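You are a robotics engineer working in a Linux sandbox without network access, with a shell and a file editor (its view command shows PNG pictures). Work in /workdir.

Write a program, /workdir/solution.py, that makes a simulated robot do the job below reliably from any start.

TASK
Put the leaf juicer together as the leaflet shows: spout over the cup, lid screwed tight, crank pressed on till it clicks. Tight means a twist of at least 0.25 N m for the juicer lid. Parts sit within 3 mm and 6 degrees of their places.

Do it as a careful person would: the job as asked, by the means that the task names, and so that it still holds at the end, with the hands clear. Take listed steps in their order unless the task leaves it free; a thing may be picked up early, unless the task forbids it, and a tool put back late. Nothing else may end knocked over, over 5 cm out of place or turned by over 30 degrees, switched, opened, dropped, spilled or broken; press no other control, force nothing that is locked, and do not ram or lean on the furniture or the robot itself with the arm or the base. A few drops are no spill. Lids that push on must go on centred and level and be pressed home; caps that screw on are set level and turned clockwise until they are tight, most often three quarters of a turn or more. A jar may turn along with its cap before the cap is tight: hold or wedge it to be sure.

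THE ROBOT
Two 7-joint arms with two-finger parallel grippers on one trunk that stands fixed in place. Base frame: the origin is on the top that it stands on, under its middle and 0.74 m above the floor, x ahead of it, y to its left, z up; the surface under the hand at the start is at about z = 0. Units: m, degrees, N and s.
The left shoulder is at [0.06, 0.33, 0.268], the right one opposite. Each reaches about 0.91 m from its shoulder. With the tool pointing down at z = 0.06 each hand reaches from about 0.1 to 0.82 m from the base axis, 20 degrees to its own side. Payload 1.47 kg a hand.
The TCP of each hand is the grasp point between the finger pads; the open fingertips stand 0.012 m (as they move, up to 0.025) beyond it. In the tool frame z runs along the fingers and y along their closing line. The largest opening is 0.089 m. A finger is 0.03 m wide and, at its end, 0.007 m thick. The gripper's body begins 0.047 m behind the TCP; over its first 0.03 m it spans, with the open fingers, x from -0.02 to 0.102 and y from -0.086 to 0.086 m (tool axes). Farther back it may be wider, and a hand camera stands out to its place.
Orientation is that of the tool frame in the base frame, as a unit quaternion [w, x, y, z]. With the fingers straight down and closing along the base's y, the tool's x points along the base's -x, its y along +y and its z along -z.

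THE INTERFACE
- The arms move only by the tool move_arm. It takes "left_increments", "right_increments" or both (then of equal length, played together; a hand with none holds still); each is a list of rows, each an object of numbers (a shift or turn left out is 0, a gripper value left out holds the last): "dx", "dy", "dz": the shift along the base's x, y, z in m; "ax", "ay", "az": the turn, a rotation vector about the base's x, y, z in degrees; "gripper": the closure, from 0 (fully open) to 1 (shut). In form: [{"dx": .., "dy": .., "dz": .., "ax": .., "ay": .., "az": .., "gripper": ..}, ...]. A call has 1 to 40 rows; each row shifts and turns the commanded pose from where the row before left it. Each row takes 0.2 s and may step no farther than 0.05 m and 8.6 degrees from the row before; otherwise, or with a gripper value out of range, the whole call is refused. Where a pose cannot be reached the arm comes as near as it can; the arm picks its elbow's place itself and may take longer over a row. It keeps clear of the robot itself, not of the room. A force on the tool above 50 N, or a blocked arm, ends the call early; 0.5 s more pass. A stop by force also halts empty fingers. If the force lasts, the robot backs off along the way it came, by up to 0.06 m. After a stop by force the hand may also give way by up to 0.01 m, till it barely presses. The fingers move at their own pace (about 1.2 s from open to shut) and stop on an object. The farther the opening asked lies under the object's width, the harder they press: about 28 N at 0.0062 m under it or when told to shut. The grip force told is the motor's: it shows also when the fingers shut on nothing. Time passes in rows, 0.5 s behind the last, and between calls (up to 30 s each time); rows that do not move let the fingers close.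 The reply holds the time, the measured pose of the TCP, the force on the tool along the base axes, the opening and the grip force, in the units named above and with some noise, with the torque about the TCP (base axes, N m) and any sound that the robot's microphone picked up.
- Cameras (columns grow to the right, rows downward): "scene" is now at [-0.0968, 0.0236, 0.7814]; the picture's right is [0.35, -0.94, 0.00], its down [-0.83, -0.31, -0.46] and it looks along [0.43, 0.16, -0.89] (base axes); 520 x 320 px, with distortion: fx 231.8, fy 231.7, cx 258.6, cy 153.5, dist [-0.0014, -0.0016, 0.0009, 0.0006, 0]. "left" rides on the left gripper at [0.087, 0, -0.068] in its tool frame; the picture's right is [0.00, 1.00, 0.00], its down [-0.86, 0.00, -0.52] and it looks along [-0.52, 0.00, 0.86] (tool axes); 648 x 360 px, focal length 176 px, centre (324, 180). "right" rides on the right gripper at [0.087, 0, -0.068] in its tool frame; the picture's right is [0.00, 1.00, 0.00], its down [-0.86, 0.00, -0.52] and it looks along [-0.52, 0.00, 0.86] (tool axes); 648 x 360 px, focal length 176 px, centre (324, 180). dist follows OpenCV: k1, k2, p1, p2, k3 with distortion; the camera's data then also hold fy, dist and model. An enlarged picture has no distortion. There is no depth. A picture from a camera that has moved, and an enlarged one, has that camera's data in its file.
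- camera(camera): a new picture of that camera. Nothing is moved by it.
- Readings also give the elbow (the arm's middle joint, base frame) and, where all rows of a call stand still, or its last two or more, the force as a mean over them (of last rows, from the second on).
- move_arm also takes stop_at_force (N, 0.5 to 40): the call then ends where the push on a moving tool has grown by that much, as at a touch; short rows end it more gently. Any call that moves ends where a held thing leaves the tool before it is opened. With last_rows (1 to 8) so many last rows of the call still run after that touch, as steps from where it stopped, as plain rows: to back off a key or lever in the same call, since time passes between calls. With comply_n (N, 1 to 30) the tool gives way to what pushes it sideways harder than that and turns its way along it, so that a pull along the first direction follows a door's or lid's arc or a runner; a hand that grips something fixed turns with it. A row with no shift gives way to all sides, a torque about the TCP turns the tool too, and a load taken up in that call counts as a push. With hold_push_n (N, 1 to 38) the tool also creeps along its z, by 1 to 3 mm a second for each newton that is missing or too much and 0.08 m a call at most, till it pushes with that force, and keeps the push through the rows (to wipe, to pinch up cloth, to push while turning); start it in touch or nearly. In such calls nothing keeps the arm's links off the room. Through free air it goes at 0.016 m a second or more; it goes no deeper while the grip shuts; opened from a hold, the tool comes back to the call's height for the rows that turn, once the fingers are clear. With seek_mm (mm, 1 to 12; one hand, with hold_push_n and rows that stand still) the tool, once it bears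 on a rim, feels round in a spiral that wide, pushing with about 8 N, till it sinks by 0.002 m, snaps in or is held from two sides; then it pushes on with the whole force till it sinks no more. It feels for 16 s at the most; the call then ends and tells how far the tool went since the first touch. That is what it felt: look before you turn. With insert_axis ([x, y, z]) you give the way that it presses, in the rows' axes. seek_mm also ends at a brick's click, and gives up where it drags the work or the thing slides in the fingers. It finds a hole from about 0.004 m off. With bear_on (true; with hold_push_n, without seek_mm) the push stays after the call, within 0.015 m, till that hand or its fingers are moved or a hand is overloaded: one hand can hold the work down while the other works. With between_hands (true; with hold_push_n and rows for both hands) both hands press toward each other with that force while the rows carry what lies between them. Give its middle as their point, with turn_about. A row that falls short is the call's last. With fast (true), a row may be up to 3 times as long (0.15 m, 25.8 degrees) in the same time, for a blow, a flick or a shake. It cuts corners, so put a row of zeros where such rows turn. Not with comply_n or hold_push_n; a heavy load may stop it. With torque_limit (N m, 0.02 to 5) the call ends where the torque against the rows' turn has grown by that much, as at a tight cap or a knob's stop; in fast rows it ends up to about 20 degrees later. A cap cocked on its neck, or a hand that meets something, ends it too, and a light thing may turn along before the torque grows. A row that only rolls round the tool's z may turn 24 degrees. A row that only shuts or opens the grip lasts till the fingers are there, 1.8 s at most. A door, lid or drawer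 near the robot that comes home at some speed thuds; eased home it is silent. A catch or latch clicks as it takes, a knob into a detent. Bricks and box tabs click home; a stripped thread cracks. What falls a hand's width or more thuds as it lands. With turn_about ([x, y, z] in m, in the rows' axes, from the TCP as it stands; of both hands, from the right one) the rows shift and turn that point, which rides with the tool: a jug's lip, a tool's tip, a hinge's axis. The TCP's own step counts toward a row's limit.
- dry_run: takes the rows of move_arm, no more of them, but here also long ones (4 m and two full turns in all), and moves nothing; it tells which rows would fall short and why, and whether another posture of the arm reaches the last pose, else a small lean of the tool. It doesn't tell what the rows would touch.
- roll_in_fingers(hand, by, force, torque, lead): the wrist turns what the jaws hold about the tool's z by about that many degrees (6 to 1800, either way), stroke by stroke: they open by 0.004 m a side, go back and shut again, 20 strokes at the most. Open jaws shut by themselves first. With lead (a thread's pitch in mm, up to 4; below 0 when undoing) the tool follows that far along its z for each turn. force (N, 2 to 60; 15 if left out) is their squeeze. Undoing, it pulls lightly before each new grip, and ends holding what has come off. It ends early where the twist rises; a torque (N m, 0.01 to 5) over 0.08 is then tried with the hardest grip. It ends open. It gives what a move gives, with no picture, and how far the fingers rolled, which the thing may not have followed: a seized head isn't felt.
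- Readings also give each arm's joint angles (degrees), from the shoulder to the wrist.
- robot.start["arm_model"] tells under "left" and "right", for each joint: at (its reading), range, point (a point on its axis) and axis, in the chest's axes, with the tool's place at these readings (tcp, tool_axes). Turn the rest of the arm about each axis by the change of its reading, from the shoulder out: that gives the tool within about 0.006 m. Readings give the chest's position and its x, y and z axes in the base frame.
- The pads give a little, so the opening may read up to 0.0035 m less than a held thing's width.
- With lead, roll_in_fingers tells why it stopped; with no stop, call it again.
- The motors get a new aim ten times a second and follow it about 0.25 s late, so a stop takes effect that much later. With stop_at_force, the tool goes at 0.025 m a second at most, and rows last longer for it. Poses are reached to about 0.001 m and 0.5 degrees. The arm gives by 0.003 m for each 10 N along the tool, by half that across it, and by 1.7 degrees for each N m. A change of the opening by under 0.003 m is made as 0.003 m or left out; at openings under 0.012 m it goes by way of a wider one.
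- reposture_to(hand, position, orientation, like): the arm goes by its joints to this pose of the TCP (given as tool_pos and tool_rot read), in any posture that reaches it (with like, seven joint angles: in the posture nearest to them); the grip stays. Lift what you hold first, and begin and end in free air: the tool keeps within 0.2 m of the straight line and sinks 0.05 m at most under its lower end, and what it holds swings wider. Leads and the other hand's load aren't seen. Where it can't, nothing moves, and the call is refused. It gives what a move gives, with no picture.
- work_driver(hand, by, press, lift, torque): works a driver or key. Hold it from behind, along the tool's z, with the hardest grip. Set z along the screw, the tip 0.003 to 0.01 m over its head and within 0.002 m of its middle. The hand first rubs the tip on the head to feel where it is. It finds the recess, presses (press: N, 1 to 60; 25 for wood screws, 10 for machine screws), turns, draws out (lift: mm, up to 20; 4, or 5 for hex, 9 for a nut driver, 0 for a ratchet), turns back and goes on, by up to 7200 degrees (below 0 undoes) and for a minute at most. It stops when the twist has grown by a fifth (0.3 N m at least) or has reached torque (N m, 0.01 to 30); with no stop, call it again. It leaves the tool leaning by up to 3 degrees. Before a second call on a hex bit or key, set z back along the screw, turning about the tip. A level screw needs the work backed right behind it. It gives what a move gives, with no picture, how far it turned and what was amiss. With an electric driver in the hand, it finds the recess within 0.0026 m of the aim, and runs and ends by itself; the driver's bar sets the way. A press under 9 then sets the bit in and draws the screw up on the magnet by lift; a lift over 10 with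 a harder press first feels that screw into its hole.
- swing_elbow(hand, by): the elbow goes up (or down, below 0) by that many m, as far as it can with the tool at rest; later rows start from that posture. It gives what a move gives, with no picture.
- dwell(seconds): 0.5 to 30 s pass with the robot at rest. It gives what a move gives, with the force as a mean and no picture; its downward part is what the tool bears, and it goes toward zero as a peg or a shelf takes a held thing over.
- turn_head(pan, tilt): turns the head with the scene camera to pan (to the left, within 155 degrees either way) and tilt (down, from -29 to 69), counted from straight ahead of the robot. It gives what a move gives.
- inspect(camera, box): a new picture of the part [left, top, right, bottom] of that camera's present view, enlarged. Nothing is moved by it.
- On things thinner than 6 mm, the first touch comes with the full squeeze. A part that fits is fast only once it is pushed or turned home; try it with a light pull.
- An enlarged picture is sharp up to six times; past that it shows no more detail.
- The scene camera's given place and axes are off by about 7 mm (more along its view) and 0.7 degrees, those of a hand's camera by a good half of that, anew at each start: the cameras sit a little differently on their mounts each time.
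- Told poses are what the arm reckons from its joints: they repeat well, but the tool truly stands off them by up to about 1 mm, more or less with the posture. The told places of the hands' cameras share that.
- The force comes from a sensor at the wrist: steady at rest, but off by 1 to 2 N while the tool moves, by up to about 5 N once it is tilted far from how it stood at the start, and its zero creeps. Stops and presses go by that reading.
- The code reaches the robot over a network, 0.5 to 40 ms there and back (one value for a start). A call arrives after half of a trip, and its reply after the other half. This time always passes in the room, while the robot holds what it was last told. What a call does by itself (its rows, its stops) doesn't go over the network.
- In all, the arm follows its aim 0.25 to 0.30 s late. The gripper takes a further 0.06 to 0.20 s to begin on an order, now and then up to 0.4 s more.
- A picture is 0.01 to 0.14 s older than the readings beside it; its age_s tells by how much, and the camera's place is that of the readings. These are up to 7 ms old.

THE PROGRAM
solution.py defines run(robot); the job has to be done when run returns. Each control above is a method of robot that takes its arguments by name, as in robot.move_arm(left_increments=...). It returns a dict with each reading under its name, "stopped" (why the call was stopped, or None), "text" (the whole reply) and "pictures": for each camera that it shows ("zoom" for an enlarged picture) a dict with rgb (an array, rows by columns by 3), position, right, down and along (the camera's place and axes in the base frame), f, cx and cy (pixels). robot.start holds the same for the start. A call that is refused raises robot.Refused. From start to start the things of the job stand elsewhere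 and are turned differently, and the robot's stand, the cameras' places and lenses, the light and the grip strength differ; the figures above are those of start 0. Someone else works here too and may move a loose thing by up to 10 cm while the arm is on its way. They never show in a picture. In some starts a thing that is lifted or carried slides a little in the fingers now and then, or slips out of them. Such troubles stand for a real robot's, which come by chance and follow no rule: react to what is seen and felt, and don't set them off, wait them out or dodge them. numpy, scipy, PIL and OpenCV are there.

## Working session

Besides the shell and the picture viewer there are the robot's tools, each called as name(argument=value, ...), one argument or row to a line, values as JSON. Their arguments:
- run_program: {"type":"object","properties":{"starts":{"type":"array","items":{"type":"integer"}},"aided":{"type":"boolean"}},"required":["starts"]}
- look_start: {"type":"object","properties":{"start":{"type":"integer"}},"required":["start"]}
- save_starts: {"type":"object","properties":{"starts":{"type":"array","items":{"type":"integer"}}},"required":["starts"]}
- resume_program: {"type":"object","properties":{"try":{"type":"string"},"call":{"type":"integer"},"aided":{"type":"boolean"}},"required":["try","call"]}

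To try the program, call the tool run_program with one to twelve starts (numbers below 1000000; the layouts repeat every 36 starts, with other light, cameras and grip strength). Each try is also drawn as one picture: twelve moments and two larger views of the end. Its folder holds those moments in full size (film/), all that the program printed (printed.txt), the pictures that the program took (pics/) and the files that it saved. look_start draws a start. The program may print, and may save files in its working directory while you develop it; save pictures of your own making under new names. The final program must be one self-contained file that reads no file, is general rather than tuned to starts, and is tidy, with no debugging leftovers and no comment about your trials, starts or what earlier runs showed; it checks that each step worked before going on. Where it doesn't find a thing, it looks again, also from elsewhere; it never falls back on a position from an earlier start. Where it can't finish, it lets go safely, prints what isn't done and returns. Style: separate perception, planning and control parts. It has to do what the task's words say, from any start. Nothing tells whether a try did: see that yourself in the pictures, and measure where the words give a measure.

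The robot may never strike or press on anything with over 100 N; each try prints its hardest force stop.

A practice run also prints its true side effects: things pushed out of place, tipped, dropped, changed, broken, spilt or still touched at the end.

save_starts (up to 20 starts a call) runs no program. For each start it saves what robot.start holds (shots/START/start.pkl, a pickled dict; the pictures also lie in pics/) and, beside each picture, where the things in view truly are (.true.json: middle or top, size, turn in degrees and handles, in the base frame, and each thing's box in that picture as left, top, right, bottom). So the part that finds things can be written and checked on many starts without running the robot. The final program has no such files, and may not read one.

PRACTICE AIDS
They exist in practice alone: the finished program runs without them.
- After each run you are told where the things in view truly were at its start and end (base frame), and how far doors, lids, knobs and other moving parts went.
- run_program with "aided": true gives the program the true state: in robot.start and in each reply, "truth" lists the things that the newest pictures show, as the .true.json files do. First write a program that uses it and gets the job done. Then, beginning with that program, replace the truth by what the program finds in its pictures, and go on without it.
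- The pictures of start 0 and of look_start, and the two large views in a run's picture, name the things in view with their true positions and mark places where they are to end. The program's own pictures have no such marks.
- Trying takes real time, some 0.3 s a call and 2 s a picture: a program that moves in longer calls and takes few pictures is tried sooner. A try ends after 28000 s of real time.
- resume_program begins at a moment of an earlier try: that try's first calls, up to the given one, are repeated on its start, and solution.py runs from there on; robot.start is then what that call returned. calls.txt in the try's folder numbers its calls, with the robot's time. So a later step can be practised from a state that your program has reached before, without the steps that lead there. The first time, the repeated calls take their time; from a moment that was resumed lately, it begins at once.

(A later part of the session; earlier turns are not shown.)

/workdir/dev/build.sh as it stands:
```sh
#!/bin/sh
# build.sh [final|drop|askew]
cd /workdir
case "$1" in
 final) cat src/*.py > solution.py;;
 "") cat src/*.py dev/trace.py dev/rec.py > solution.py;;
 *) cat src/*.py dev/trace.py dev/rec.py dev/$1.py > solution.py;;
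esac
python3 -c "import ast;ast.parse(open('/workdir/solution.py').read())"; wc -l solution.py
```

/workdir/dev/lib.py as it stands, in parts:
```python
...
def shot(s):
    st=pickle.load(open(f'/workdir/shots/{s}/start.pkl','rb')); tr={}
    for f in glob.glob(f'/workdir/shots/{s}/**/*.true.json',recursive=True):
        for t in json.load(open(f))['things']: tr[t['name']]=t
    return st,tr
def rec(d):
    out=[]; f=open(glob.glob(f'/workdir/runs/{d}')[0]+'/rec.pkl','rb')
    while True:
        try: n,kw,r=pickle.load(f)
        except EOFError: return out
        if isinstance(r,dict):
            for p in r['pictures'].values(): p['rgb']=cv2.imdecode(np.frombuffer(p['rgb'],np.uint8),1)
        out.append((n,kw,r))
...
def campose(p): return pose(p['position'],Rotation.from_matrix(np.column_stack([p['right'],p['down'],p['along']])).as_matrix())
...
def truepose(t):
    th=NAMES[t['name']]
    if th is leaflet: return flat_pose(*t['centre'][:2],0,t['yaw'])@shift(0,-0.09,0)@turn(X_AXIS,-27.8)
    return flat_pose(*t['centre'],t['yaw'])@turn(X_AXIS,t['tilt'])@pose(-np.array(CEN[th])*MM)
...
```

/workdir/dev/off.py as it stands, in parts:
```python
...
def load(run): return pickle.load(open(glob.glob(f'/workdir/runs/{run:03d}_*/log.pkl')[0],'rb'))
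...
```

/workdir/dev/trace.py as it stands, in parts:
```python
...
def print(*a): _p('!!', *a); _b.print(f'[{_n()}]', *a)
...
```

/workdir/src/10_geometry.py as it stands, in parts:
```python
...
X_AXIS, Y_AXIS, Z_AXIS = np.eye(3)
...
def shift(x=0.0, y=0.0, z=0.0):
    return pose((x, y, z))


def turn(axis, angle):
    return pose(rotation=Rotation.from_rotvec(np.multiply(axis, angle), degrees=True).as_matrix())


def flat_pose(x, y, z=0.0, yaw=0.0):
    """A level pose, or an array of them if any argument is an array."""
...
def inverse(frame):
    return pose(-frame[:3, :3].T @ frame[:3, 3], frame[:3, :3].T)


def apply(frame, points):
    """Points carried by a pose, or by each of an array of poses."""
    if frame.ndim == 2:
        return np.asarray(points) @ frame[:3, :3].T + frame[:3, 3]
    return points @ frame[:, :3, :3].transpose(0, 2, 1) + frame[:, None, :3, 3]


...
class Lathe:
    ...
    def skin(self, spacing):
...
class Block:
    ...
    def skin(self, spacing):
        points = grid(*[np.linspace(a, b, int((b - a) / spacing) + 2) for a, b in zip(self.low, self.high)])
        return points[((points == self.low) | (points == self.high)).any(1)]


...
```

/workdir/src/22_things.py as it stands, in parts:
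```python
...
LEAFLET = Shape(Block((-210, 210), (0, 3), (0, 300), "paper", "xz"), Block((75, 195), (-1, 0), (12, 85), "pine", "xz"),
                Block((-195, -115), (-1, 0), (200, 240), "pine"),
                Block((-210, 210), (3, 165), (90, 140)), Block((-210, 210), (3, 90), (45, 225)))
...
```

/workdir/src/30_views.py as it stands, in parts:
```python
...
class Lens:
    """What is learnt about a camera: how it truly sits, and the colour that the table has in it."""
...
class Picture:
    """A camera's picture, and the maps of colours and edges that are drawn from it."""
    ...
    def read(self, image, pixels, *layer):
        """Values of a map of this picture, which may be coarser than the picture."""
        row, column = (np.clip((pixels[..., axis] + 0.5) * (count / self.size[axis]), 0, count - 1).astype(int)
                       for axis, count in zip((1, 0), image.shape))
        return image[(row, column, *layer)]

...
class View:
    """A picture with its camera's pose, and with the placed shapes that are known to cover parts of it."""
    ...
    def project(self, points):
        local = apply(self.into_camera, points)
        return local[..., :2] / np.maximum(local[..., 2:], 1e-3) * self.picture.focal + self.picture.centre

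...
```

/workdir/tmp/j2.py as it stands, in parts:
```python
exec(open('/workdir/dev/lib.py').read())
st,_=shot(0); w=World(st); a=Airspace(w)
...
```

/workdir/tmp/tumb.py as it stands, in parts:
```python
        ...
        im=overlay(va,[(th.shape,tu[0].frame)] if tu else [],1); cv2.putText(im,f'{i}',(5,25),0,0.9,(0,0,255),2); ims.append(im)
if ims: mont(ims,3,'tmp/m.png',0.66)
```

run_program(
  starts=[70,71,72,73,74,75,76,77],
)

```text
start 70: the program ran to its end; ended at 649 s after 472 calls; force stops 0; side effects: none; picture: runs/035_start70/film.png
truly, at the start (base frame, m): juice cup middle [0.107, -0.162, 0.026], turned 164.0 degrees; foam sieve middle [0.289, -0.343, 0.012], turned 6.0 degrees; spouted bowl middle [0.269, 0.14, 0.035], turned -17.0 degrees; strainer basket middle [0.469, -0.032, 0.031], turned 165.0 degrees; seal ring middle [0.136, -0.074, 0.005], turned 124.0 degrees; juicer auger middle [0.219, 0.025, 0.053], turned 175.0 degrees; juicer lid middle [0.251, -0.469, 0.022], turned 66.0 degrees; juicer crank middle [0.091, -0.498, 0.011], turned -49.0 degrees; juicer leaflet middle [0.563, -0.326, 0.133], turned -71.0 degrees
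truly, at the end (base frame, m): juice cup middle [0.238, -0.241, 0.038], turned -45.0 degrees; foam sieve middle [0.237, -0.241, 0.062], turned 6.0 degrees; spouted bowl middle [0.239, -0.192, 0.113], turned -90.0 degrees; juicer auger middle [0.239, -0.176, 0.152], turned 162.0 degrees; juicer lid middle [0.238, -0.176, 0.157], turned 138.0 degrees; juicer crank middle [0.239, -0.209, 0.211], turned -90.0 degrees; juicer leaflet middle [0.563, -0.326, 0.133], turned -71.0 degrees
Trouble: the basket slipped out of the fingers.
The juicer is put together.

start 71: the program ran to its end; ended at 718 s after 497 calls; force stops 0; side effects: none; picture: runs/035_start71/film.png
truly, at the start (base frame, m): juice cup middle [0.288, 0.102, 0.026], turned 14.0 degrees; foam sieve middle [0.323, -0.003, 0.012], turned -133.0 degrees; spouted bowl middle [0.198, 0.348, 0.035], turned -176.0 degrees; strainer basket middle [0.534, 0.487, 0.031], turned -152.0 degrees; seal ring middle [0.425, 0.62, 0.005], turned -40.0 degrees; juicer auger middle [0.397, 0.364, 0.053], turned 2.0 degrees; juicer lid middle [0.161, 0.218, 0.022], turned -164.0 degrees; juicer crank middle [0.109, -0.058, 0.011], turned 106.0 degrees; juicer leaflet middle [0.613, 0.123, 0.133], turned -124.0 degrees
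truly, at the end (base frame, m): juice cup middle [0.281, 0.227, 0.038], turned 63.0 degrees; foam sieve middle [0.281, 0.227, 0.062], turned -108.0 degrees; spouted bowl middle [0.317, 0.262, 0.113], turned -135.0 degrees; juicer lid middle [0.328, 0.274, 0.157], turned 172.0 degrees; juicer crank middle [0.305, 0.25, 0.211], turned -135.0 degrees; juicer leaflet middle [0.613, 0.123, 0.133], turned -124.0 degrees
Trouble: the cup slipped out of the fingers.
Trouble: the bowl isn't under the hand.
Trouble: the basket slipped out of the fingers.
The juicer is put together.

start 72: the program ran to its end; ended at 791 s after 569 calls; force stops 0; side effects: none; picture: runs/035_start72/film.png
truly, at the start (base frame, m): juice cup middle [0.521, 0.389, 0.026], turned -133.0 degrees; foam sieve middle [0.701, 0.464, 0.012], turned 28.0 degrees; spouted bowl middle [0.221, 0.184, 0.035], turned 116.0 degrees; strainer basket middle [0.056, 0.203, 0.031], turned -150.0 degrees; seal ring middle [0.44, 0.123, 0.005], turned 13.0 degrees; juicer auger middle [0.332, 0.36, 0.053], turned 9.0 degrees; juicer lid middle [0.424, 0.509, 0.022], turned -156.0 degrees; juicer crank middle [0.563, 0.178, 0.011], turned -4.0 degrees; juicer leaflet middle [0.221, 0.594, 0.133], turned 34.0 degrees
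truly, at the end (base frame, m): juice cup middle [0.427, 0.268, 0.038], turned -161.0 degrees; foam sieve middle [0.427, 0.268, 0.062], turned 13.0 degrees; spouted bowl middle [0.392, 0.233, 0.113], turned 45.0 degrees; juicer auger middle [0.381, 0.222, 0.152], turned -17.0 degrees; juicer lid middle [0.38, 0.222, 0.157], turned 155.0 degrees; juicer crank middle [0.405, 0.245, 0.211], turned 45.0 degrees
Trouble: the bowl slipped out of the fingers.
Trouble: the bowl slipped out of the fingers.
Trouble: the basket isn't under the hand.
Trouble: the basket slipped out of the fingers.
Trouble: the auger slipped out of the fingers.
The juicer is put together.

start 73: the program ran to its end; ended at 649 s after 450 calls; force stops 0; side effects: none; picture: runs/035_start73/film.png
truly, at the start (base frame, m): juice cup middle [0.168, -0.45, 0.026], turned -176.0 degrees; foam sieve middle [0.394, -0.395, 0.012], turned 148.0 degrees; spouted bowl middle [0.171, -0.214, 0.035], turned -63.0 degrees; strainer basket middle [0.177, -0.032, 0.031], turned -22.0 degrees; seal ring middle [0.204, 0.165, 0.005], turned -83.0 degrees; juicer auger middle [0.406, -0.148, 0.053], turned 13.0 degrees; juicer lid middle [0.262, -0.661, 0.022], turned 85.0 degrees; juicer crank middle [0.401, -0.604, 0.011], turned 121.0 degrees
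truly, at the end (base frame, m): juice cup middle [0.238, -0.342, 0.038], turned 171.0 degrees; foam sieve middle [0.239, -0.342, 0.062], turned -152.0 degrees; spouted bowl middle [0.238, -0.291, 0.113], turned -90.0 degrees; juicer auger middle [0.239, -0.276, 0.152], turned -2.0 degrees; juicer lid middle [0.238, -0.275, 0.157], turned -176.0 degrees; juicer crank middle [0.239, -0.309, 0.211], turned -90.0 degrees
The juicer is put together.

start 74: the program ran to its end; ended at 712 s after 487 calls; force stops 0; side effects: none; picture: runs/035_start74/film.png
truly, at the start (base frame, m): juice cup middle [0.27, -0.4, 0.026], turned 47.0 degrees; foam sieve middle [0.495, -0.309, 0.012], turned 113.0 degrees; spouted bowl middle [0.234, -0.106, 0.035], turned 149.0 degrees; strainer basket middle [0.089, -0.2, 0.031], turned 90.0 degrees; seal ring middle [0.274, -0.016, 0.005], turned 148.0 degrees; juicer auger middle [0.407, -0.138, 0.053], turned -139.0 degrees; juicer lid middle [0.464, -0.498, 0.022], turned 40.0 degrees; juicer crank middle [0.577, -0.552, 0.011], turned 105.0 degrees; juicer leaflet middle [0.594, -0.036, 0.133], turned -55.0 degrees
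truly, at the end (base frame, m): juice cup middle [0.339, -0.285, 0.038], turned 77.0 degrees; foam sieve middle [0.339, -0.285, 0.062], turned 83.0 degrees; spouted bowl middle [0.304, -0.25, 0.113], turned -45.0 degrees; juicer auger middle [0.293, -0.24, 0.152], turned -155.0 degrees; juicer lid middle [0.292, -0.239, 0.157], turned 79.0 degrees; juicer crank middle [0.316, -0.263, 0.211], turned -45.0 degrees
Trouble: the sieve isn't under the hand.
Trouble: the bowl slipped out of the fingers.
The juicer is put together.

start 75: the program ran to its end; ended at 805 s after 551 calls; force stops 0; side effects: none; picture: runs/035_start75/film.png
truly, at the start (base frame, m): juice cup middle [0.313, -0.181, 0.026], turned -119.0 degrees; foam sieve middle [0.304, -0.288, 0.012], turned 7.0 degrees; spouted bowl middle [0.177, -0.092, 0.035], turned 123.0 degrees; strainer basket middle [0.22, 0.027, 0.031], turned -137.0 degrees; seal ring middle [0.118, 0.189, 0.005], turned 131.0 degrees; juicer auger middle [0.228, 0.19, 0.053], turned 140.0 degrees; juicer lid middle [0.244, -0.511, 0.022], turned 157.0 degrees; juicer leaflet middle [0.529, -0.234, 0.133], turned -82.0 degrees
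truly, at the end (base frame, m): juice cup middle [0.189, -0.292, 0.038], turned -102.0 degrees; foam sieve middle [0.188, -0.292, 0.062], turned 37.0 degrees; spouted bowl middle [0.188, -0.242, 0.113], turned -90.0 degrees; juicer lid middle [0.188, -0.226, 0.157], turned -148.0 degrees; juicer crank middle [0.188, -0.259, 0.211], turned -90.0 degrees; juicer leaflet middle [0.491, -0.233, 0.133], turned -73.0 degrees
Trouble: the basket slipped out of the fingers.
Trouble: neither hand can bring the crank to its place.
Trouble: the crank slipped out of the fingers.
Trouble: the fingers didn't get round the crank.
The juicer is put together.

start 76: the program ran to its end; ended at 720 s after 472 calls; force stops 0; side effects: none; picture: runs/035_start76/film.png
truly, at the start (base frame, m): juice cup middle [0.641, -0.305, 0.026], turned -85.0 degrees; foam sieve middle [0.435, -0.543, 0.012], turned -51.0 degrees; spouted bowl middle [0.386, -0.112, 0.035], turned -61.0 degrees; strainer basket middle [0.263, 0.009, 0.031], turned 113.0 degrees; seal ring middle [0.017, 0.145, 0.005], turned 0.0 degrees; juicer auger middle [0.092, 0.021, 0.053], turned -64.0 degrees; juicer lid middle [0.496, -0.152, 0.022], turned 63.0 degrees; juicer crank middle [0.445, -0.368, 0.011], turned 44.0 degrees; juicer leaflet middle [0.59, 0.022, 0.133], turned -48.0 degrees
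truly, at the end (base frame, m): juice cup middle [0.339, -0.285, 0.038], turned 4.0 degrees; foam sieve middle [0.339, -0.285, 0.062], turned -6.0 degrees; spouted bowl middle [0.304, -0.25, 0.113], turned -44.0 degrees; strainer basket middle [0.292, -0.239, 0.127], turned 99.0 degrees; seal ring middle [0.292, -0.239, 0.153], turned -56.0 degrees; juicer auger middle [0.293, -0.24, 0.152], turned -124.0 degrees; juicer lid middle [0.292, -0.239, 0.157], turned 50.0 degrees; juicer crank middle [0.316, -0.263, 0.211], turned -45.0 degrees
Trouble: the crank slipped out of the fingers.
The juicer is put together.

start 77: the program ran to its end; ended at 752 s after 529 calls; force stops 0; side effects: none; picture: runs/035_start77/film.png
truly, at the start (base frame, m): juice cup middle [0.093, -0.074, 0.026], turned -159.0 degrees; foam sieve middle [0.03, 0.105, 0.012], turned -71.0 degrees; spouted bowl middle [0.269, -0.179, 0.035], turned 68.0 degrees; strainer basket middle [0.513, -0.088, 0.031], turned 157.0 degrees; seal ring middle [0.368, -0.117, 0.005], turned -23.0 degrees; juicer auger middle [0.378, 0.046, 0.053], turned 78.0 degrees; juicer lid middle [0.109, 0.182, 0.022], turned -130.0 degrees; juicer crank middle [-0.044, 0.254, 0.011], turned 138.0 degrees
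truly, at the end (base frame, m): juice cup middle [0.156, 0.072, 0.038], turned -158.0 degrees; foam sieve middle [0.156, 0.073, 0.062], turned 49.0 degrees; spouted bowl middle [0.192, 0.038, 0.113], turned 134.0 degrees; juicer auger middle [0.203, 0.027, 0.152], turned 55.0 degrees; juicer lid middle [0.203, 0.027, 0.157], turned 167.0 degrees; juicer crank middle [0.18, 0.051, 0.211], turned 135.0 degrees
Trouble: the seal ring isn't under the hand.
Trouble: the seal ring slipped out of the fingers.
Trouble: the auger slipped out of the fingers.
The juicer is put together.
```

View /workdir/runs/035_start75/film.png

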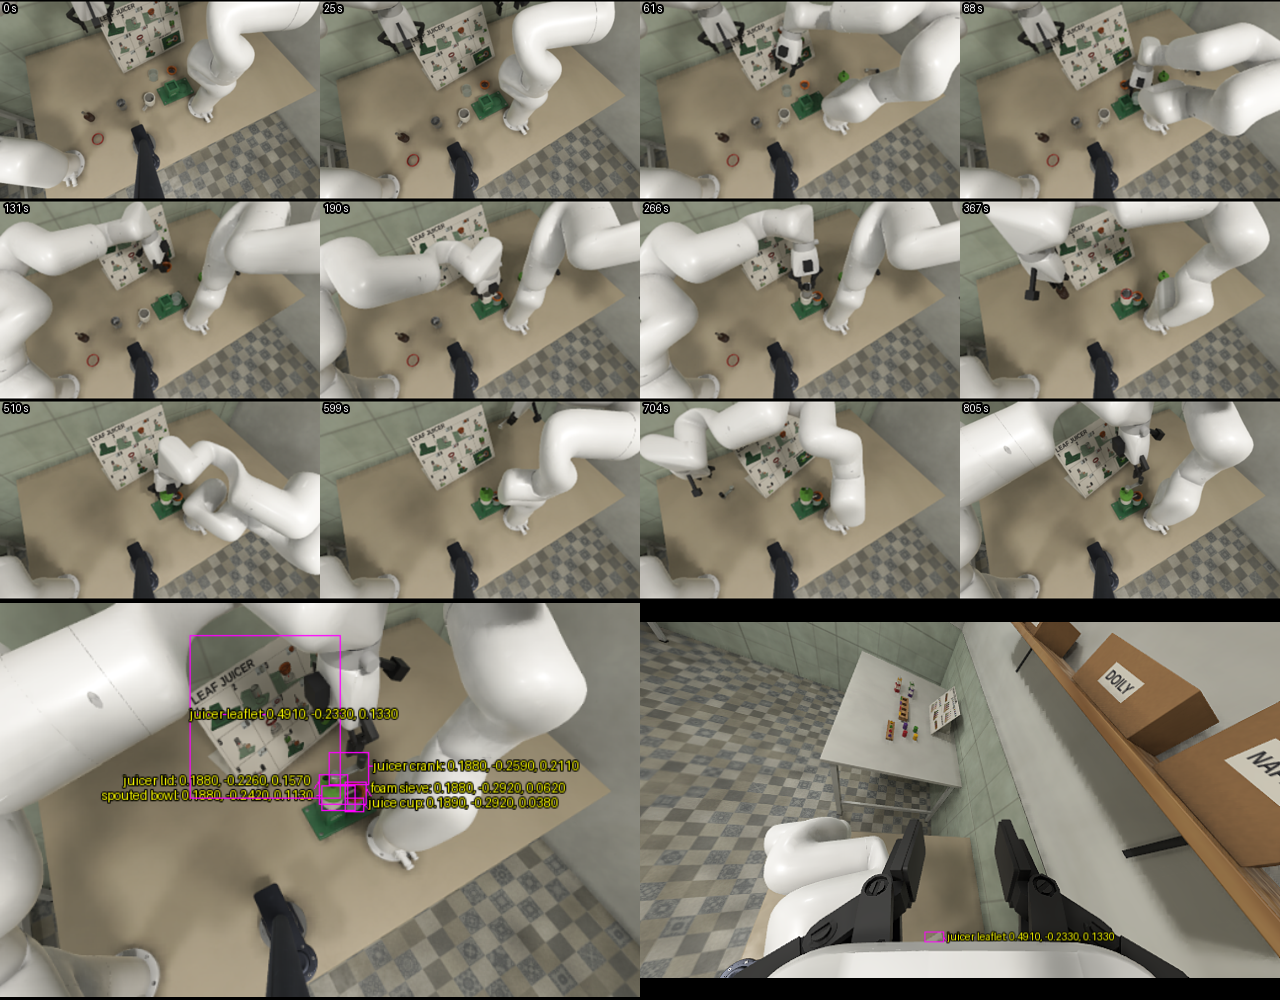

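```bash
cd /workdir; ls runs/035_start75/pics | wc -l; ls runs/035_start75/pics | tail -130 | grep png | tr '\n' ' '; echo; awk '{printf "%s:%s:%s ", $1,$2,substr($4,1,4)}' runs/035_start75/calls.txt | cut -c5200-9500
```

```text
248
219_zoom.png 224_zoom.png 227_zoom.png 234_zoom.png 245_right.png 246_zoom.png 251_zoom.png 258_zoom.png 268_zoom.png 272_zoom.png 276_zoom.png 283_zoom.png 289_right.png 290_zoom.png 295_zoom.png 301_zoom.png 312_zoom.png 316_zoom.png 324_zoom.png 328_right.png 329_zoom.png 334_zoom.png 341_zoom.png 351_zoom.png 355_zoom.png 358_zoom.png 364_zoom.png 369_zoom.png 372_zoom.png 380_zoom.png 417_zoom.png 420_right.png 421_zoom.png 427_right.png 428_zoom.png 433_zoom.png 439_zoom.png 464_zoom.png 473_right.png 474_zoom.png 477_right.png 478_zoom.png 483_zoom.png 489_zoom.png 495_right.png 496_zoom.png 501_right.png 502_zoom.png 507_zoom.png 513_zoom.png 517_zoom.png 526_right.png 527_zoom.png 532_zoom.png 542_left.png 543_zoom.png 548_zoom.png 555_zoom.png 569_zoom.png 573_zoom.png 576_zoom.png 579_zoom.png 582_zoom.png 590_zoom.png 599_zoom.png 
0.3:move 361:508.2:roll 362:509.5:move 363:513.3:move 364:520.8:roll 365:522.1:move 366:525.9:move 367:533.7:roll 368:535.0:move 369:538.8:move 370:553.7:roll 371:554.5:move 372:556.2:move 373:557.4:move 374:558.4:dwel 375:558.5:insp 376:561.9:repo 377:562.9:dwel 378:562.9:came 379:563.9:insp 380:568.3:move 381:570.3:repo 382:572.3:repo 383:573.3:dwel 384:573.4:came 385:573.5:insp 386:576.7:move 387:577.9:move 388:582.2:move 389:583.2:dwel 390:583.3:insp 391:584.2:move 392:586.8:move 393:588.1:move 394:590.5:move 395:591.5:dwel 396:591.5:insp 397:593.2:repo 398:594.1:repo 399:595.1:repo 400:596.8:repo 401:597.7:repo 402:598.6:repo 403:599.5:repo 404:600.4:repo 405:601.3:repo 406:602.2:repo 407:603.2:repo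 408:604.1:repo 409:605.8:repo 410:606.7:repo 411:607.6:repo 412:608.6:repo 413:609.5:repo 414:610.5:repo 415:611.8:repo 416:613.0:repo 417:614.0:repo 418:615.0:repo 419:616.0:dwel 420:616.0:insp 421:617.4:move 422:623.9:move 423:624.8:move 424:627.3:move 425:628.4:move 426:632.6:repo 427:633.6:dwel 428:633.6:came 429:633.8:insp 430:635.1:repo 431:636.2:dwel 432:636.2:came 433:636.4:insp 434:637.4:move 435:638.4:move 436:641.9:move 437:643.0:dwel 438:643.0:insp 439:644.0:move 440:647.1:move 441:648.5:move 442:650.9:move 443:651.9:dwel 444:651.9:insp 445:653.8:repo 446:654.9:move 447:657.0:move 448:658.5:repo 449:659.6:dwel 450:659.6:came 451:660.5:insp 452:666.8:move 453:668.2:repo 454:669.2:dwel 455:669.3:came 456:669.4:insp 457:673.8:move 458:675.1:move 459:678.6:move 460:679.7:dwel 461:679.7:insp 462:680.9:move 463:683.6:move 464:685.0:move 465:687.5:move 466:688.5:dwel 467:688.5:insp 468:689.8:repo 469:690.8:repo 470:691.8:dwel 471:691.9:insp 472:693.1:move 473:699.9:move 474:701.1:move 475:703.6:move 476:704.6:move 477:706.7:repo 478:707.8:dwel 479:707.8:came 480:707.9:insp 481:708.9:move 482:710.0:move 483:713.4:move 484:714.4:dwel 485:714.5:insp 486:715.4:move 487:718.1:move 488:719.2:move 489:721.4:move 490:723.0:move 491:724.4:repo 492:726.6:repo 493:729.0:repo 494:730.0:dwel 495:730.0:came 496:730.2:insp 497:731.2:move 498:732.2:move 499:735.7:move 500:736.8:dwel 501:736.8:insp 502:737.8:move 503:740.9:move 504:742.3:move 505:744.6:move 506:745.7:dwel 507:745.7:insp 508:747.5:repo 509:748.5:repo 510:749.6:repo 511:750.7:repo 512:751.8:repo 513:753.0:repo 514:754.0:repo 515:755.0:repo 516:756.0:repo 517:757.0:repo 518:757.9:repo 519:758.9:repo 520:759.9:dwel 521:760.0:insp 522:761.0:move 523:763.9:move 524:765.0:dwel 525:765.0:insp 526:766.7:move 527:767.8:dwel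 528:767.8:insp 529:771.3:move 530:772.4:dwel 531:772.4:insp 532:774.1:move 533:775.1:dwel 534:775.2:insp 535:778.3:move 536:780.8:move 537:781.9:move 538:783.5:move 539:785.0:move 540:786.1:dwel 541:786.1:insp 542:787.8:repo 543:789.7:move 544:790.9:move 545:794.6:move 546:798.1:move 547:799.9:move 548:801.9:move 549:802.9:dwel 550:802.9:insp 551:804.7:move 
```

```bash
cd /workdir; dev/build.sh; cat dev/trace.py | cut -c1-200 | head -50; cat dev/t
```

```text
2800 solution.py


# ---- development tracing ----
import time as _t
np.set_printoptions(precision=1, suppress=True, linewidth=200)
_J = {}
def _n(): return _J.get('n', 0)
import builtins as _b
def _p(*a):
    with open('trace.txt', 'a') as f: _b.print(f'[{_n()}]', *a, file=f)
def print(*a): _p('!!', *a); _b.print(f'[{_n()}]', *a)
def _wrap(cls, name, show):
    f = getattr(cls, name)
    def g(self, *a, **k):
        t = _t.process_time(); r = f(self, *a, **k); show(self, a, k, r, _t.process_time() - t); return r
    setattr(cls, name, g)
def _fr(F): return f'{F[:3,3]*1000} yaw {yaw_of(F):.0f} tilt {tilt_of(F):.1f}'
def _count(self, a, k, r, t):
    _J['n'] = _n() + 1
    if (a[0] in ('roll_in_fingers',) and 'stopped' in r['text']) or 'hold_push_n' in k or (r.get('stopped') and 'as was asked' not in r['stopped']) or 'heard' in r['text']:
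        _p('   reply', a[0], {x: y for x, y in k.items() if 'incr' not in x and x not in ('like', 'orientation', 'position')}, [l[:330] for l in r['text'].split('\n') if not l.startswith(('left_', 'ri
_wrap(Link, '__call__', _count)
_wrap(Eyes, 'calibrate', lambda s, a, k, r, t: _p('calib', a[0], r, twist_of(s.lenses[a[0]].correction) * 1000))
_wrap(Eyes, 'find_leaflet', lambda s, a, k, r, t: _p('leaflet', _fr(s.world.places[leaflet]) if leaflet in s.world.places else None, 'table', _fr(s.world.table)))
_m0 = measure; _last = []
def measure(sights, slack, tries=3):
    f = _m0(sights, slack, tries); _last.append((f, slack, sights)); del _last[:-1]; return f
_e0 = explanations; _ex = []
def explanations(*a):
    r = _e0(*a); _ex[:] = r; return r
_t0 = tumbled; _tu = []
def tumbled(*a):
    r = _t0(*a); _tu[:] = sorted(r, key=lambda x: -x.score); return r
_wrap(Eyes, 'sees_seated', lambda s, a, k, r, t: _p('seated?', a[1].name, r))
def _conf(s, a, k, r, t):
    if _tu: _p('  tumbled', ' '.join(f'({e.score:.2f} {_fr(e.frame)})' for e in _tu[:2])); _tu.clear()
    _p('identify', a[0], a[2].name, a[1][:2] * 1000, '->', (_ex[0].thing.name, _fr(_ex[0].frame)) if _ex else None, ' '.join(f'({e.thing.name[:3]} {tilt_of(e.frame):.0f} {e.score:.2f})' for e in _ex[:
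_wrap(Eyes, 'identify', _conf)
def _dev():
    f, sl, _ = _last[-1]; d = twist_of(inverse(sl.pivot) @ f.frame @ inverse(sl.expected) @ sl.pivot)
    return f'agr {f.agreement:.2f} v{f.in_view:.1f} d {d[:3]*1000} {np.degrees(d[3:])}'
_wrap(Eyes, 'locate', lambda s, a, k, r, t: _p('  locate', a[1].name, _dev(), _fr(r.frame)))
_wrap(Eyes, 'locate_load', lambda s, a, k, r, t: _p('  load', s.world.loads[a[0]][0].name, _dev(), _fr(s.world.load_pose(a[0]))))
_wrap(Planner, 'next_move', lambda s, a, k, r, t: _p('plan', a[0].name, r.side, 'pitch', r.grip.pitch, r.grip.roll, *(('from giver', r.giver.grip.pitch, _fr(r.pick.tool)) if r.giver else ()), 'seat' i
def _fol(s, a, k, r, t):
    if not a[1]: return
    e = np.degrees(s.world.postures[a[0]] - a[1][-1]); _p('  go', a[0], len(a[1]), np.degrees(a[1][-1]).round(), 'off %.0f' % abs(e).max())
_wrap(Motion, 'follow', _fol)
def _low(s, a, k, r, t):
    if r: _p('  touched', '%.1f above target' % (1000 * (s.world.tools[a[0]][2, 3] - a[1][2, 3])), _fr(s.world.load_pose(a[0])) if a[0] in s.world.loads else '')
#!/bin/sh
awk -v a=$2 -v b=$3 '{n=substr($1,2)+0} n>=a&&n<=b' /workdir/runs/$1/trace.txt | cut -c1-${4:-200}
```

run_program(
  starts=[75],
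  aided=true,
)

```text
start 75: the program ran to its end; ended at 768 s after 523 calls; force stops 0; side effects: none; picture: runs/036_start75/film.png
truly, at the start (base frame, m): juice cup middle [0.313, -0.181, 0.026], turned -119.0 degrees; foam sieve middle [0.304, -0.288, 0.012], turned 7.0 degrees; spouted bowl middle [0.177, -0.092, 0.035], turned 123.0 degrees; strainer basket middle [0.22, 0.027, 0.031], turned -137.0 degrees; seal ring middle [0.118, 0.189, 0.005], turned 131.0 degrees; juicer auger middle [0.228, 0.19, 0.053], turned 140.0 degrees; juicer lid middle [0.244, -0.511, 0.022], turned 157.0 degrees; juicer leaflet middle [0.529, -0.234, 0.133], turned -82.0 degrees
truly, at the end (base frame, m): juice cup middle [0.188, -0.291, 0.038], turned -104.0 degrees; foam sieve middle [0.188, -0.291, 0.062], turned 44.0 degrees; spouted bowl middle [0.188, -0.241, 0.113], turned -90.0 degrees; juicer auger middle [0.189, -0.225, 0.152], turned 87.0 degrees; juicer lid middle [0.188, -0.225, 0.157], turned -26.0 degrees; juicer crank middle [0.189, -0.258, 0.211], turned -90.0 degrees; juicer leaflet middle [0.529, -0.234, 0.133], turned -82.0 degrees
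[239] Trouble: the auger slipped out of the fingers.
[390] Trouble: neither hand can bring the crank to its place.
[438] Trouble: the crank slipped out of the fingers.
[522] The juicer is put together.
[523] cpu 79.7
```

```bash
cd /workdir; cat dev/mont.py | head -20; cat > tmp/m75.py <<'E'
exec(open('/workdir/dev/lib.py').read())
d='runs/035_start75/pics/'
ims=[]
for n in ['420_right','427_right','464_zoom','473_right','477_right','489_zoom','495_right','501_right','517_zoom','526_right','542_left']:
    im=cv2.resize(cv2.imread(d+n+'.png'),(480,267)); cv2.putText(im,n,(5,20),0,0.6,(0,255,255),2); ims.append(im)
    j=json.load(open(d+n+'.json')); print(n,{k:np.round(v,3) for k,v in j.items() if k in('position','along')})
ims.append(0*im)
cv2.imwrite('tmp/m.png',np.vstack([np.hstack(ims[i:i+3]) for i in range(0,12,3)]))
E
python3 tmp/m75.py; dev/t 036_start75 385 523 | grep -v "load\|locate" | cut -c1-220
```

```text
import sys,pickle,cv2,numpy as np
def mont(ims,cols,out,scale=1):
    h=max(i.shape[0] for i in ims); w=max(i.shape[1] for i in ims)
    ims=[cv2.copyMakeBorder(i,0,h-i.shape[0],0,w-i.shape[1],0) for i in ims]
    while len(ims)%cols: ims.append(np.zeros_like(ims[0]))
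    m=np.vstack([np.hstack(ims[i:i+cols]) for i in range(0,len(ims),cols)])
    if scale!=1: m=cv2.resize(m,None,fx=scale,fy=scale,interpolation=cv2.INTER_AREA if scale<1 else cv2.INTER_CUBIC)
    cv2.imwrite(out,m)
if __name__=='__main__':
    log=pickle.load(open(sys.argv[1]+'/log.pkl','rb'))
    idx=eval(sys.argv[2]) if len(sys.argv)>2 else range(len(log))
    cols=int(sys.argv[3]) if len(sys.argv)>3 else 3
    ims=[]
    for i in idx:
        im=log[i]['rgb'][:,:,::-1].copy(); cv2.putText(im,f"{i} {log[i]['name']}",(4,16),0,0.5,(0,255,255),1); ims.append(im)
    mont(ims,cols,'/workdir/tmp/a.png',float(sys.argv[4]) if len(sys.argv)>4 else 1)
420_right {'position': array([ 0.32, -0.18,  0.43]), 'along': array([-0.45, -0.26, -0.86])}
427_right {'position': array([ 0.07, -0.66,  0.23]), 'along': array([ 0.74, -0.38, -0.56])}
464_zoom {'position': array([0.43, 0.14, 0.31]), 'along': array([ 0.56,  0.  , -0.83])}
473_right {'position': array([0.47, 0.16, 0.27]), 'along': array([-0.  , -0.52, -0.86])}
477_right {'position': array([0.47, 0.16, 0.27]), 'along': array([ 0.06, -0.51, -0.86])}
489_zoom {'position': array([0.47, 0.16, 0.27]), 'along': array([ 0.06, -0.51, -0.86])}
495_right {'position': array([0.31, 0.08, 0.43]), 'along': array([ 0.22, -0.47, -0.85])}
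501_right {'position': array([0.39, 0.1 , 0.24]), 'along': array([ 0.57, -0.61, -0.56])}
517_zoom {'position': array([0.34, 0.16, 0.24]), 'along': array([ 0.8 , -0.21, -0.56])}
526_right {'position': array([0.45, 0.15, 0.27]), 'along': array([ 0.26, -0.45, -0.86])}
542_left {'position': array([0.45, 0.15, 0.27]), 'along': array([ 0.22, -0.47, -0.86])}
[385]    reply roll_in_fingers {'hand': 'right', 'by': 110.0, 'force': 25, 'torque': 0.4, 'lead': 4} ['fingers rolled: 63.0', 'strokes: 3', 'stopped: the twist at the wrist rose to the torque asked fo
[390] !! Trouble: neither hand can bring the crank to its place.
[391]   go left 1 [  30.   23.    0.   64.    0.   92. -135.] off 0
[392]   go right 1 [ 30. -52.   0. 135.  -0.  97.   0.] off 0
[395]   tumbled (0.55 [ 228.5 -654.9   27. ] yaw -118 tilt 107.5) (0.52 [ 226.6 -670.2   18.9] yaw 106 tilt 102.7)
[395] identify right crank [ 192.1 -691.2] -> ('crank', '[ 224.4 -670.1   11. ] yaw -117 tilt 90.0') (cra 90 0.70) 
[395] plan crank right pitch 65 0 stage [471.4  73.3   0. ] yaw 90 tilt 0.0 cost 8.0 (0.4 1.1) 0.3s
[398]   go right 2 [-84. -22.   0. 147.  30.  45. 103.] off 0
[401]   tumbled (0.59 [ 228.  -668.4   16.3] yaw -124 tilt 121.8) (0.59 [ 226.4 -668.4   18.4] yaw -126 tilt 121.7)
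[401] identify right crank [ 190.8 -689.5] -> ('crank', '[ 227.  -666.3   11. ] yaw -117 tilt 90.0') (cra 90 0.72) 
[435]   go right 23 [ 65.  19.   0. 114. -86.  56. 126.] off 2
[438]    reply move_arm {} ["right joints allow a turn about the tool's z of: [40.0, -300.0]", 'heard: thud', 'stopped in row 2 (right hand): the held thing left the tool; the commanded pose is now th
[438] !! Trouble: the crank slipped out of the fingers.
[441]   go left 1 [ 30.  23.   0.  64.   0.  92. -65.] off 1
[444]   tumbled (0.49 [425.2 125.1  52.2] yaw 165 tilt 102.0) (0.47 [430.2 141.3   8.5] yaw -174 tilt 65.3)
[444] identify left crank [395.8 127.2] -> ('crank', '[427.7 142.3  11. ] yaw 178 tilt 90.0') (cra 90 0.67) 
[444] plan crank left pitch 65 0 stage [499.6  89.6   0. ] yaw 150 tilt 0.0 cost 7.0 (0.4 1.1) 0.6s
[446]   go right 1 [ 70. -52.   0. 135.  -0.  97. 135.] off 5
[447]   go left 1 [ 47.  -3.   0. 123. -18.  79. -39.] off 4
[450]   tumbled (0.57 [428.4 140.7  22.3] yaw -176 tilt 123.0) (0.54 [428.4 131.8  27.6] yaw 168 tilt 90.0)
[450] identify left crank [394.4 122.3] -> ('crank', '[429.1 142.5  11. ] yaw 178 tilt 90.0') (cra 90 0.74) 
[468]   go left 7 [  -1.   18.    0.  113.   51.   94. -140.] off 0
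[472]   touched 4.2 above target [499.9  89.4   1.3] yaw 150 tilt 0.1
[474] plan crank right pitch 0 0 seat cost 1.8 (0.1 0.1) 0.1s
[476]   go left 1 [ -10.   -7.    0.  103.    0.   84. -135.] off 4
[477]   go right 1 [44. 28.  0. 84. -0. 68. 74.] off 0
[480] identify right crank [471.4 105.8] -> ('crank', '[498.4  88.9   0. ] yaw 150 tilt 0.0') (cra 0 0.76) 
[500]   go right 9 [ 39. -66.   0. 152.  -0.  94. -51.] off 0
[508]   touched 3.7 above target [ 187.5 -227.6  191.2] yaw -90 tilt 0.1
[514]   go right 1 [ 39. -62.   0. 142.  -0. 100. -36.] off 0
[517]   touched 3.5 above target 
[518]    reply move_arm {'hold_push_n': 26} ["right joints allow a turn about the tool's z of: [160.0, -120.0]", 'heard: snap']
[522] !! The juicer is put together.
[523] !! cpu 79.7
```

View /workdir/tmp/m.png

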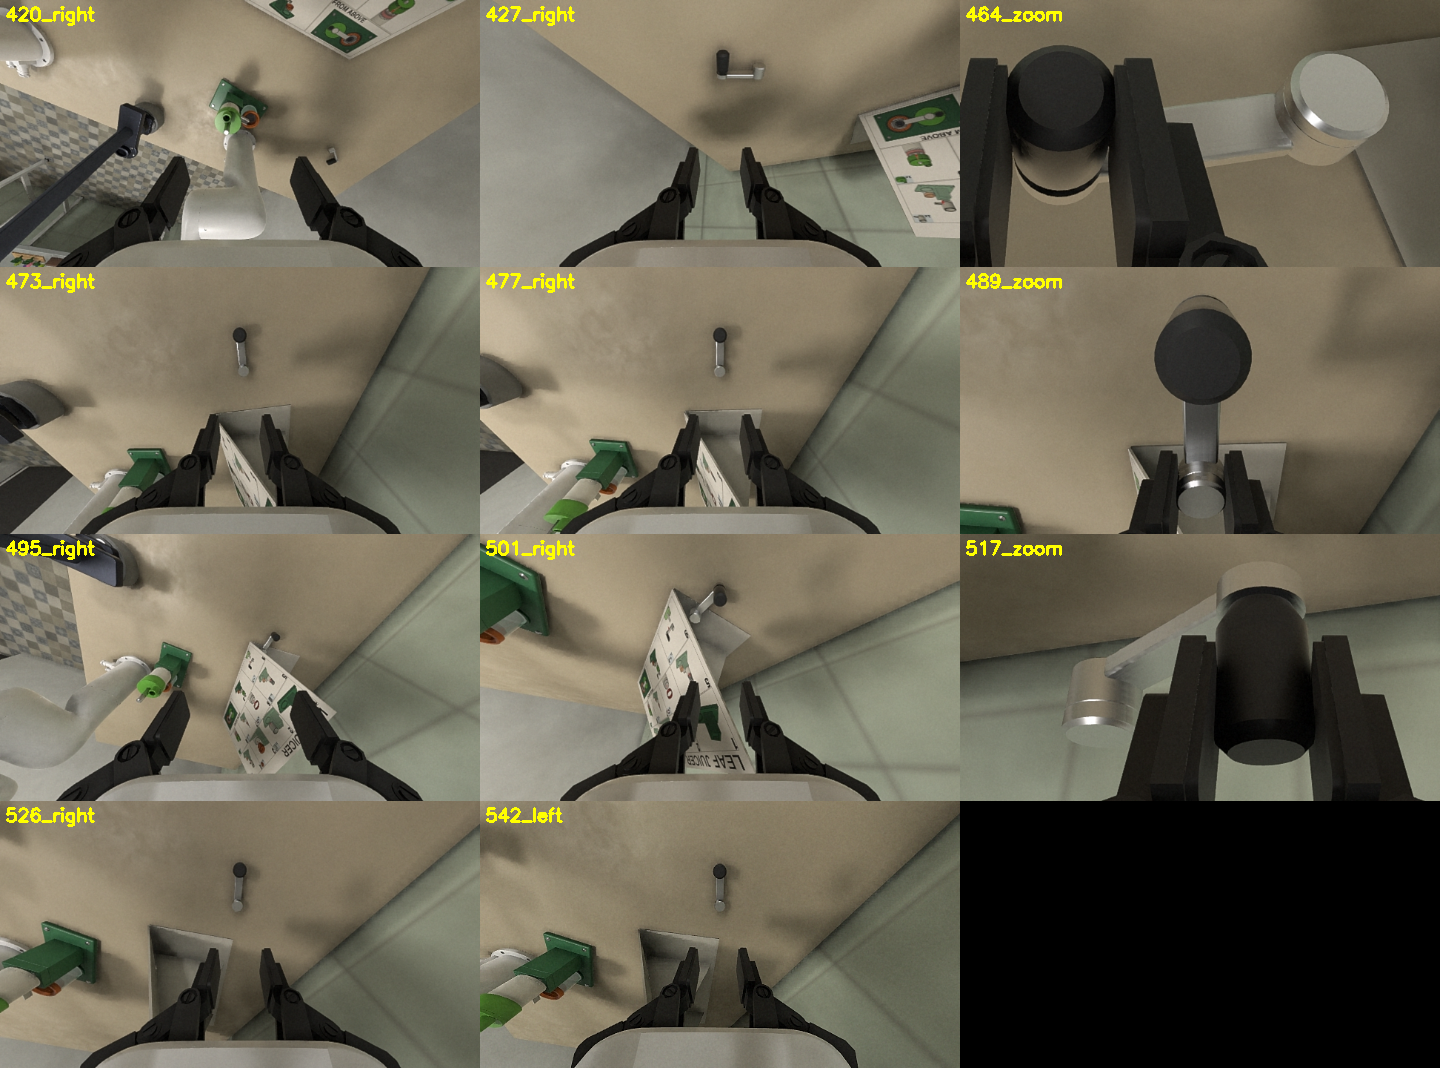

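```bash
cd /workdir; cat > tmp/m75.py <<'E'
exec(open('/workdir/dev/lib.py').read())
d='runs/035_start75/pics/'
ims=[]
F=flat_pose(0.529,-0.234,0,-82)@shift(0,-0.09,0)@turn(X_AXIS,-27.8)
for n in ['477_right','495_right','501_right','507_zoom','513_zoom','526_right']:
    j=json.load(open(d+n+'.json')); rgb=cv2.imread(d+n+'.png')
    v=View(Picture(dict(j,rgb=rgb[:,:,::-1]),Lens()),campose(j))
    P=apply(F,np.vstack([s.skin(0.01) for s in LEAFLET.solids[:1]])); im=rgb.copy()
    L=apply(inverse(F),P); P=P[(abs(L[:,0])>0.205)|(L[:,2]<0.002)|(L[:,2]>0.295)]
    for u in v.project(P): cv2.circle(im,(int(np.clip(u[0],-99,2000)),int(np.clip(u[1],-99,2000))),1,(255,255,0),-1)
    for s in LEAFLET.solids[3:]:
        P=s.skin(0.005); P=apply(F,P[P[:,0]<-0.209])
        for u in v.project(P[::3]): cv2.circle(im,(int(np.clip(u[0],-99,2000)),int(np.clip(u[1],-99,2000))),0,(0,0,255),-1)
    im=cv2.resize(im,(648,360)); cv2.putText(im,n,(5,20),0,0.6,(0,255,255),2); ims.append(im)
cv2.imwrite('tmp/m.png',np.vstack([np.hstack(ims[i:i+2]) for i in range(0,6,2)]))
E
python3 tmp/m75.py
```

```text
(no output)
```

View /workdir/tmp/m.png

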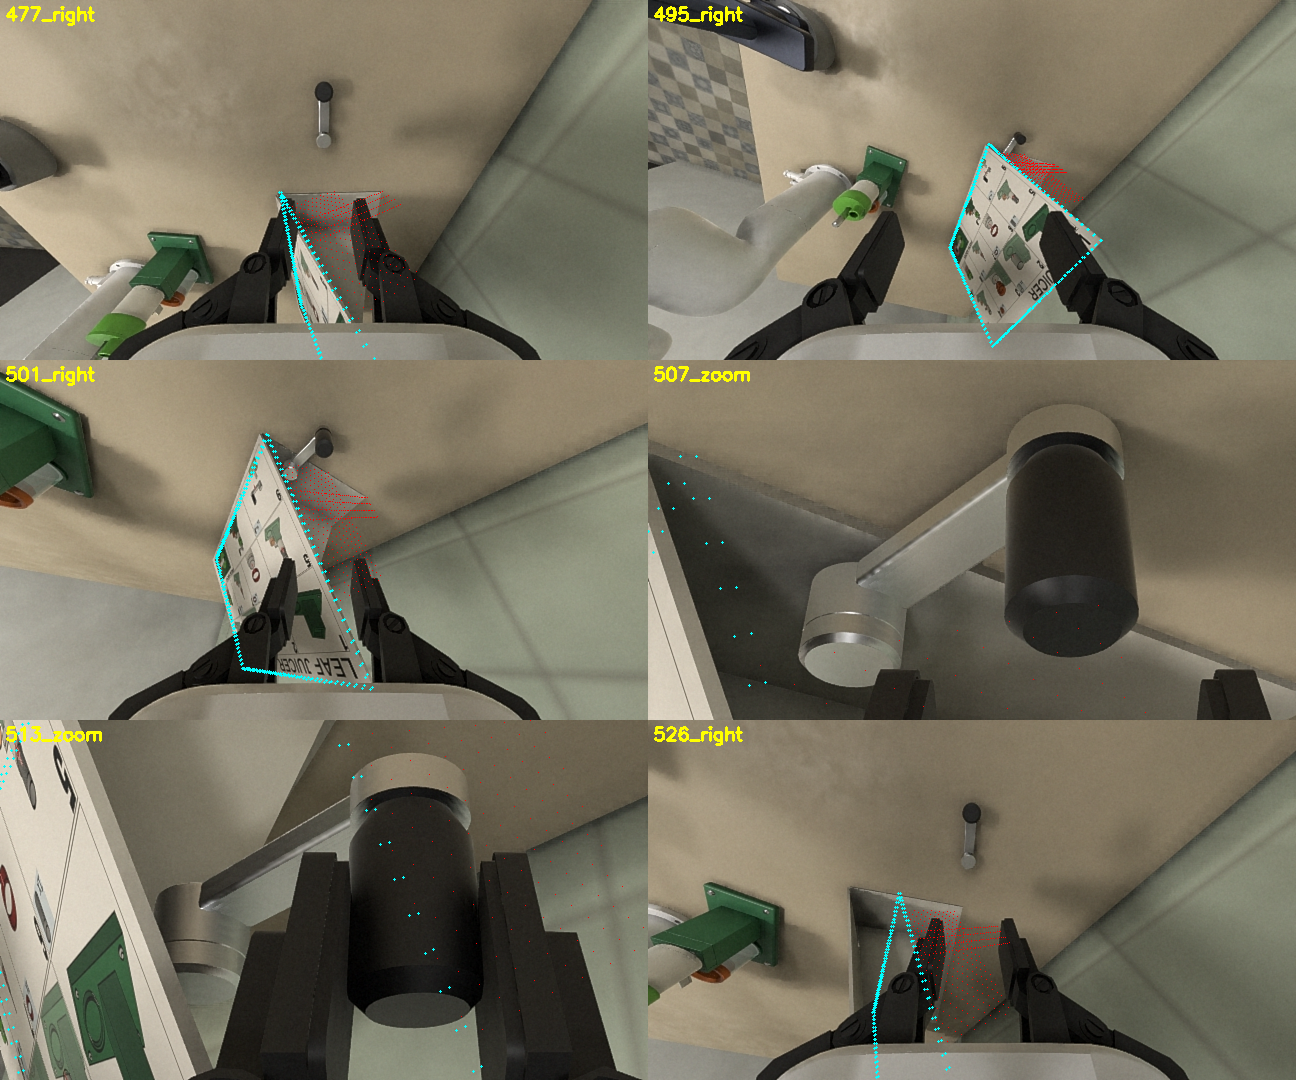

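```bash
cd /workdir; sed -n 60,80p dev/lib.py | cut -c1-220; cat dev/rec.py | cut -c1-250; sed -n 50,70p dev/trace.py | cut -c1-200; cat > tmp/lf.py <<'E'
exec(open('/workdir/dev/lib.py').read())
E=[]
for d in sorted(glob.glob('/workdir/runs/03[0-3]_*')):
    s=int(d.split('start')[1])
    f=open(d+'/rec.pkl','rb'); F=None
    for n in range(70):
        try: c,k,r=pickle.load(f)
        except EOFError: break
        if isinstance(r,dict) and 'state' in r and 'leaflet' in r['state']['places']: F=r['state']['places']['leaflet']; break
    try: tr=shot(s%36)[1]
    except Exception: continue
    if F is None or 'juicer leaflet' not in tr: continue
    T=truepose(tr['juicer leaflet']); c=np.array([[-.21,0,0],[.21,0,0]])
    E.append(np.r_[s,((apply(inverse(T)@F,c)-c)[:,:2]*1000).ravel()])
print(np.round(E))
E
timeout 500 python3 tmp/lf.py 2>&1 | tail -40
```

```text
    w.trails.update({THINGS[k]:v for k,v in st.get('trails',{}).items()})
    for c,d in st['lenses'].items(): vars(j.eyes.lenses[c]).update(d)
    return j
def view_at(R,n):
    j=job_at(R,n); c=R[n][1]['camera']; return j,j.eyes.view_of(c,list(R[n][2]['pictures'].values())[0])
def replay(R,stop):
    f=Fake(R); f.stop=stop; j=Job(f)
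    try:
        j.calibrate(); j.find_furniture(); j.find_juicer()
        for p in PARTS: j.add(p)
    except StopIteration: pass
    except RuntimeError: pass
    f.stop=None
    return j


# ---- development recorder ----
import pickle as _pickle, time as _time
_job_run = run
class _Rec:
    def __init__(s, robot):
        s._r = robot; s.start = robot.start; s.Refused = robot.Refused
        s._f = open('rec.pkl', 'wb'); s._put('start', {}, robot.start)
    def _put(s, name, kw, r):
        if isinstance(r, dict):
            r = dict(r)
            j = _J.get('job')
            if j is not None and name in ('camera', 'inspect', 'reposture_to', 'move_arm'):
                w = j.world
                r['state'] = dict(table=w.table, places={t.name: F.copy() for t, F in w.places.items()}, fitted=[t.name for t in w.fitted], trails={t.name: p for t, p in w.trails.items()}, ways={t.name: list(v) for t, v in w.ways.items()},
                                  loads={h: (t.name, F) for h, (t, F) in w.loads.items()}, head=j.eyes.head,
                                  lenses={c: dict(vars(l)) for c, l in j.eyes.lenses.items()})
            r['pictures'] = {c: {**p, 'rgb': cv2.imencode('.png', np.asarray(p['rgb']))[1].tobytes()} for c, p in (r.get('pictures') or {}).items()}
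        _pickle.dump((name, kw, r), s._f); s._f.flush()
    def __getattr__(s, name):
        def call(**kw):
            try: r = getattr(s._r, name)(**kw)
            except s.Refused as e:
                s._put(name, kw, str(e)); _J['n'] = _n() + 1; print('   [refused]', name, str(e)[:300]); raise
            s._put(name, kw, r); return r
        return call
def run(robot):
    t0 = _time.process_time()
    _job_run(_Rec(robot))
    print('cpu', round(_time.process_time() - t0, 1))
_wrap(Job, '__init__', lambda s, a, k, r, t: _J.update(job=s))
    if r: _p('  touched', '%.1f above target' % (1000 * (s.world.tools[a[0]][2, 3] - a[1][2, 3])), _fr(s.world.load_pose(a[0])) if a[0] in s.world.loads else '')
_wrap(Motion, 'lower', _low)
_wrap(Planner, 'free_roll', lambda s, a, k, r, t: _p('free_roll', r))
_wrap(Job, 'turns_out_upended', lambda s, a, k, r, t: _p('probe', r, [round(tilt_of(w)) for w in s.world.ways[cup]]))
[[ 14.   1.  -5.   1.  -4.]
 [  3.   1.  -2.   1.  -2.]
 [ 36.  -7.   4.  -7.   0.]
 [ 38.  -1.  -4.  -1.   0.]
 [ 40.  -3.   1.  -3.   2.]
 [ 43.  -0.  -8.  -0.  -4.]
 [ 45.   2.  -8.   2.  -5.]
 [ 47.  -3.  -9.  -3.  -3.]
 [ 48.   4.  -6.   4.  -3.]
 [ 50.  -2.  -1.  -2.  -5.]
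 [ 51.  -2.  -6.  -2.  -4.]
 [ 52.   1.  -2.   1.  -1.]
 [ 53.  -0.  -6.  -0.  -7.]
 [ 54.  -5. -16.  -5.  -6.]
 [ 55.  -8.   6.  -8.  -5.]
 [ 56.   4.  -5.   4.  -4.]
 [ 57.  -2.  -2.  -2.  -2.]
 [ 58.  -1.   1.  -1.   2.]
 [ 59.  -7.  -2.  -7.  -6.]
 [ 60.  -4.   2.  -4.  -7.]
 [ 61.  -8.  -0.  -8. -10.]
 [ 90.   0.  -6.   0.  -7.]]
```

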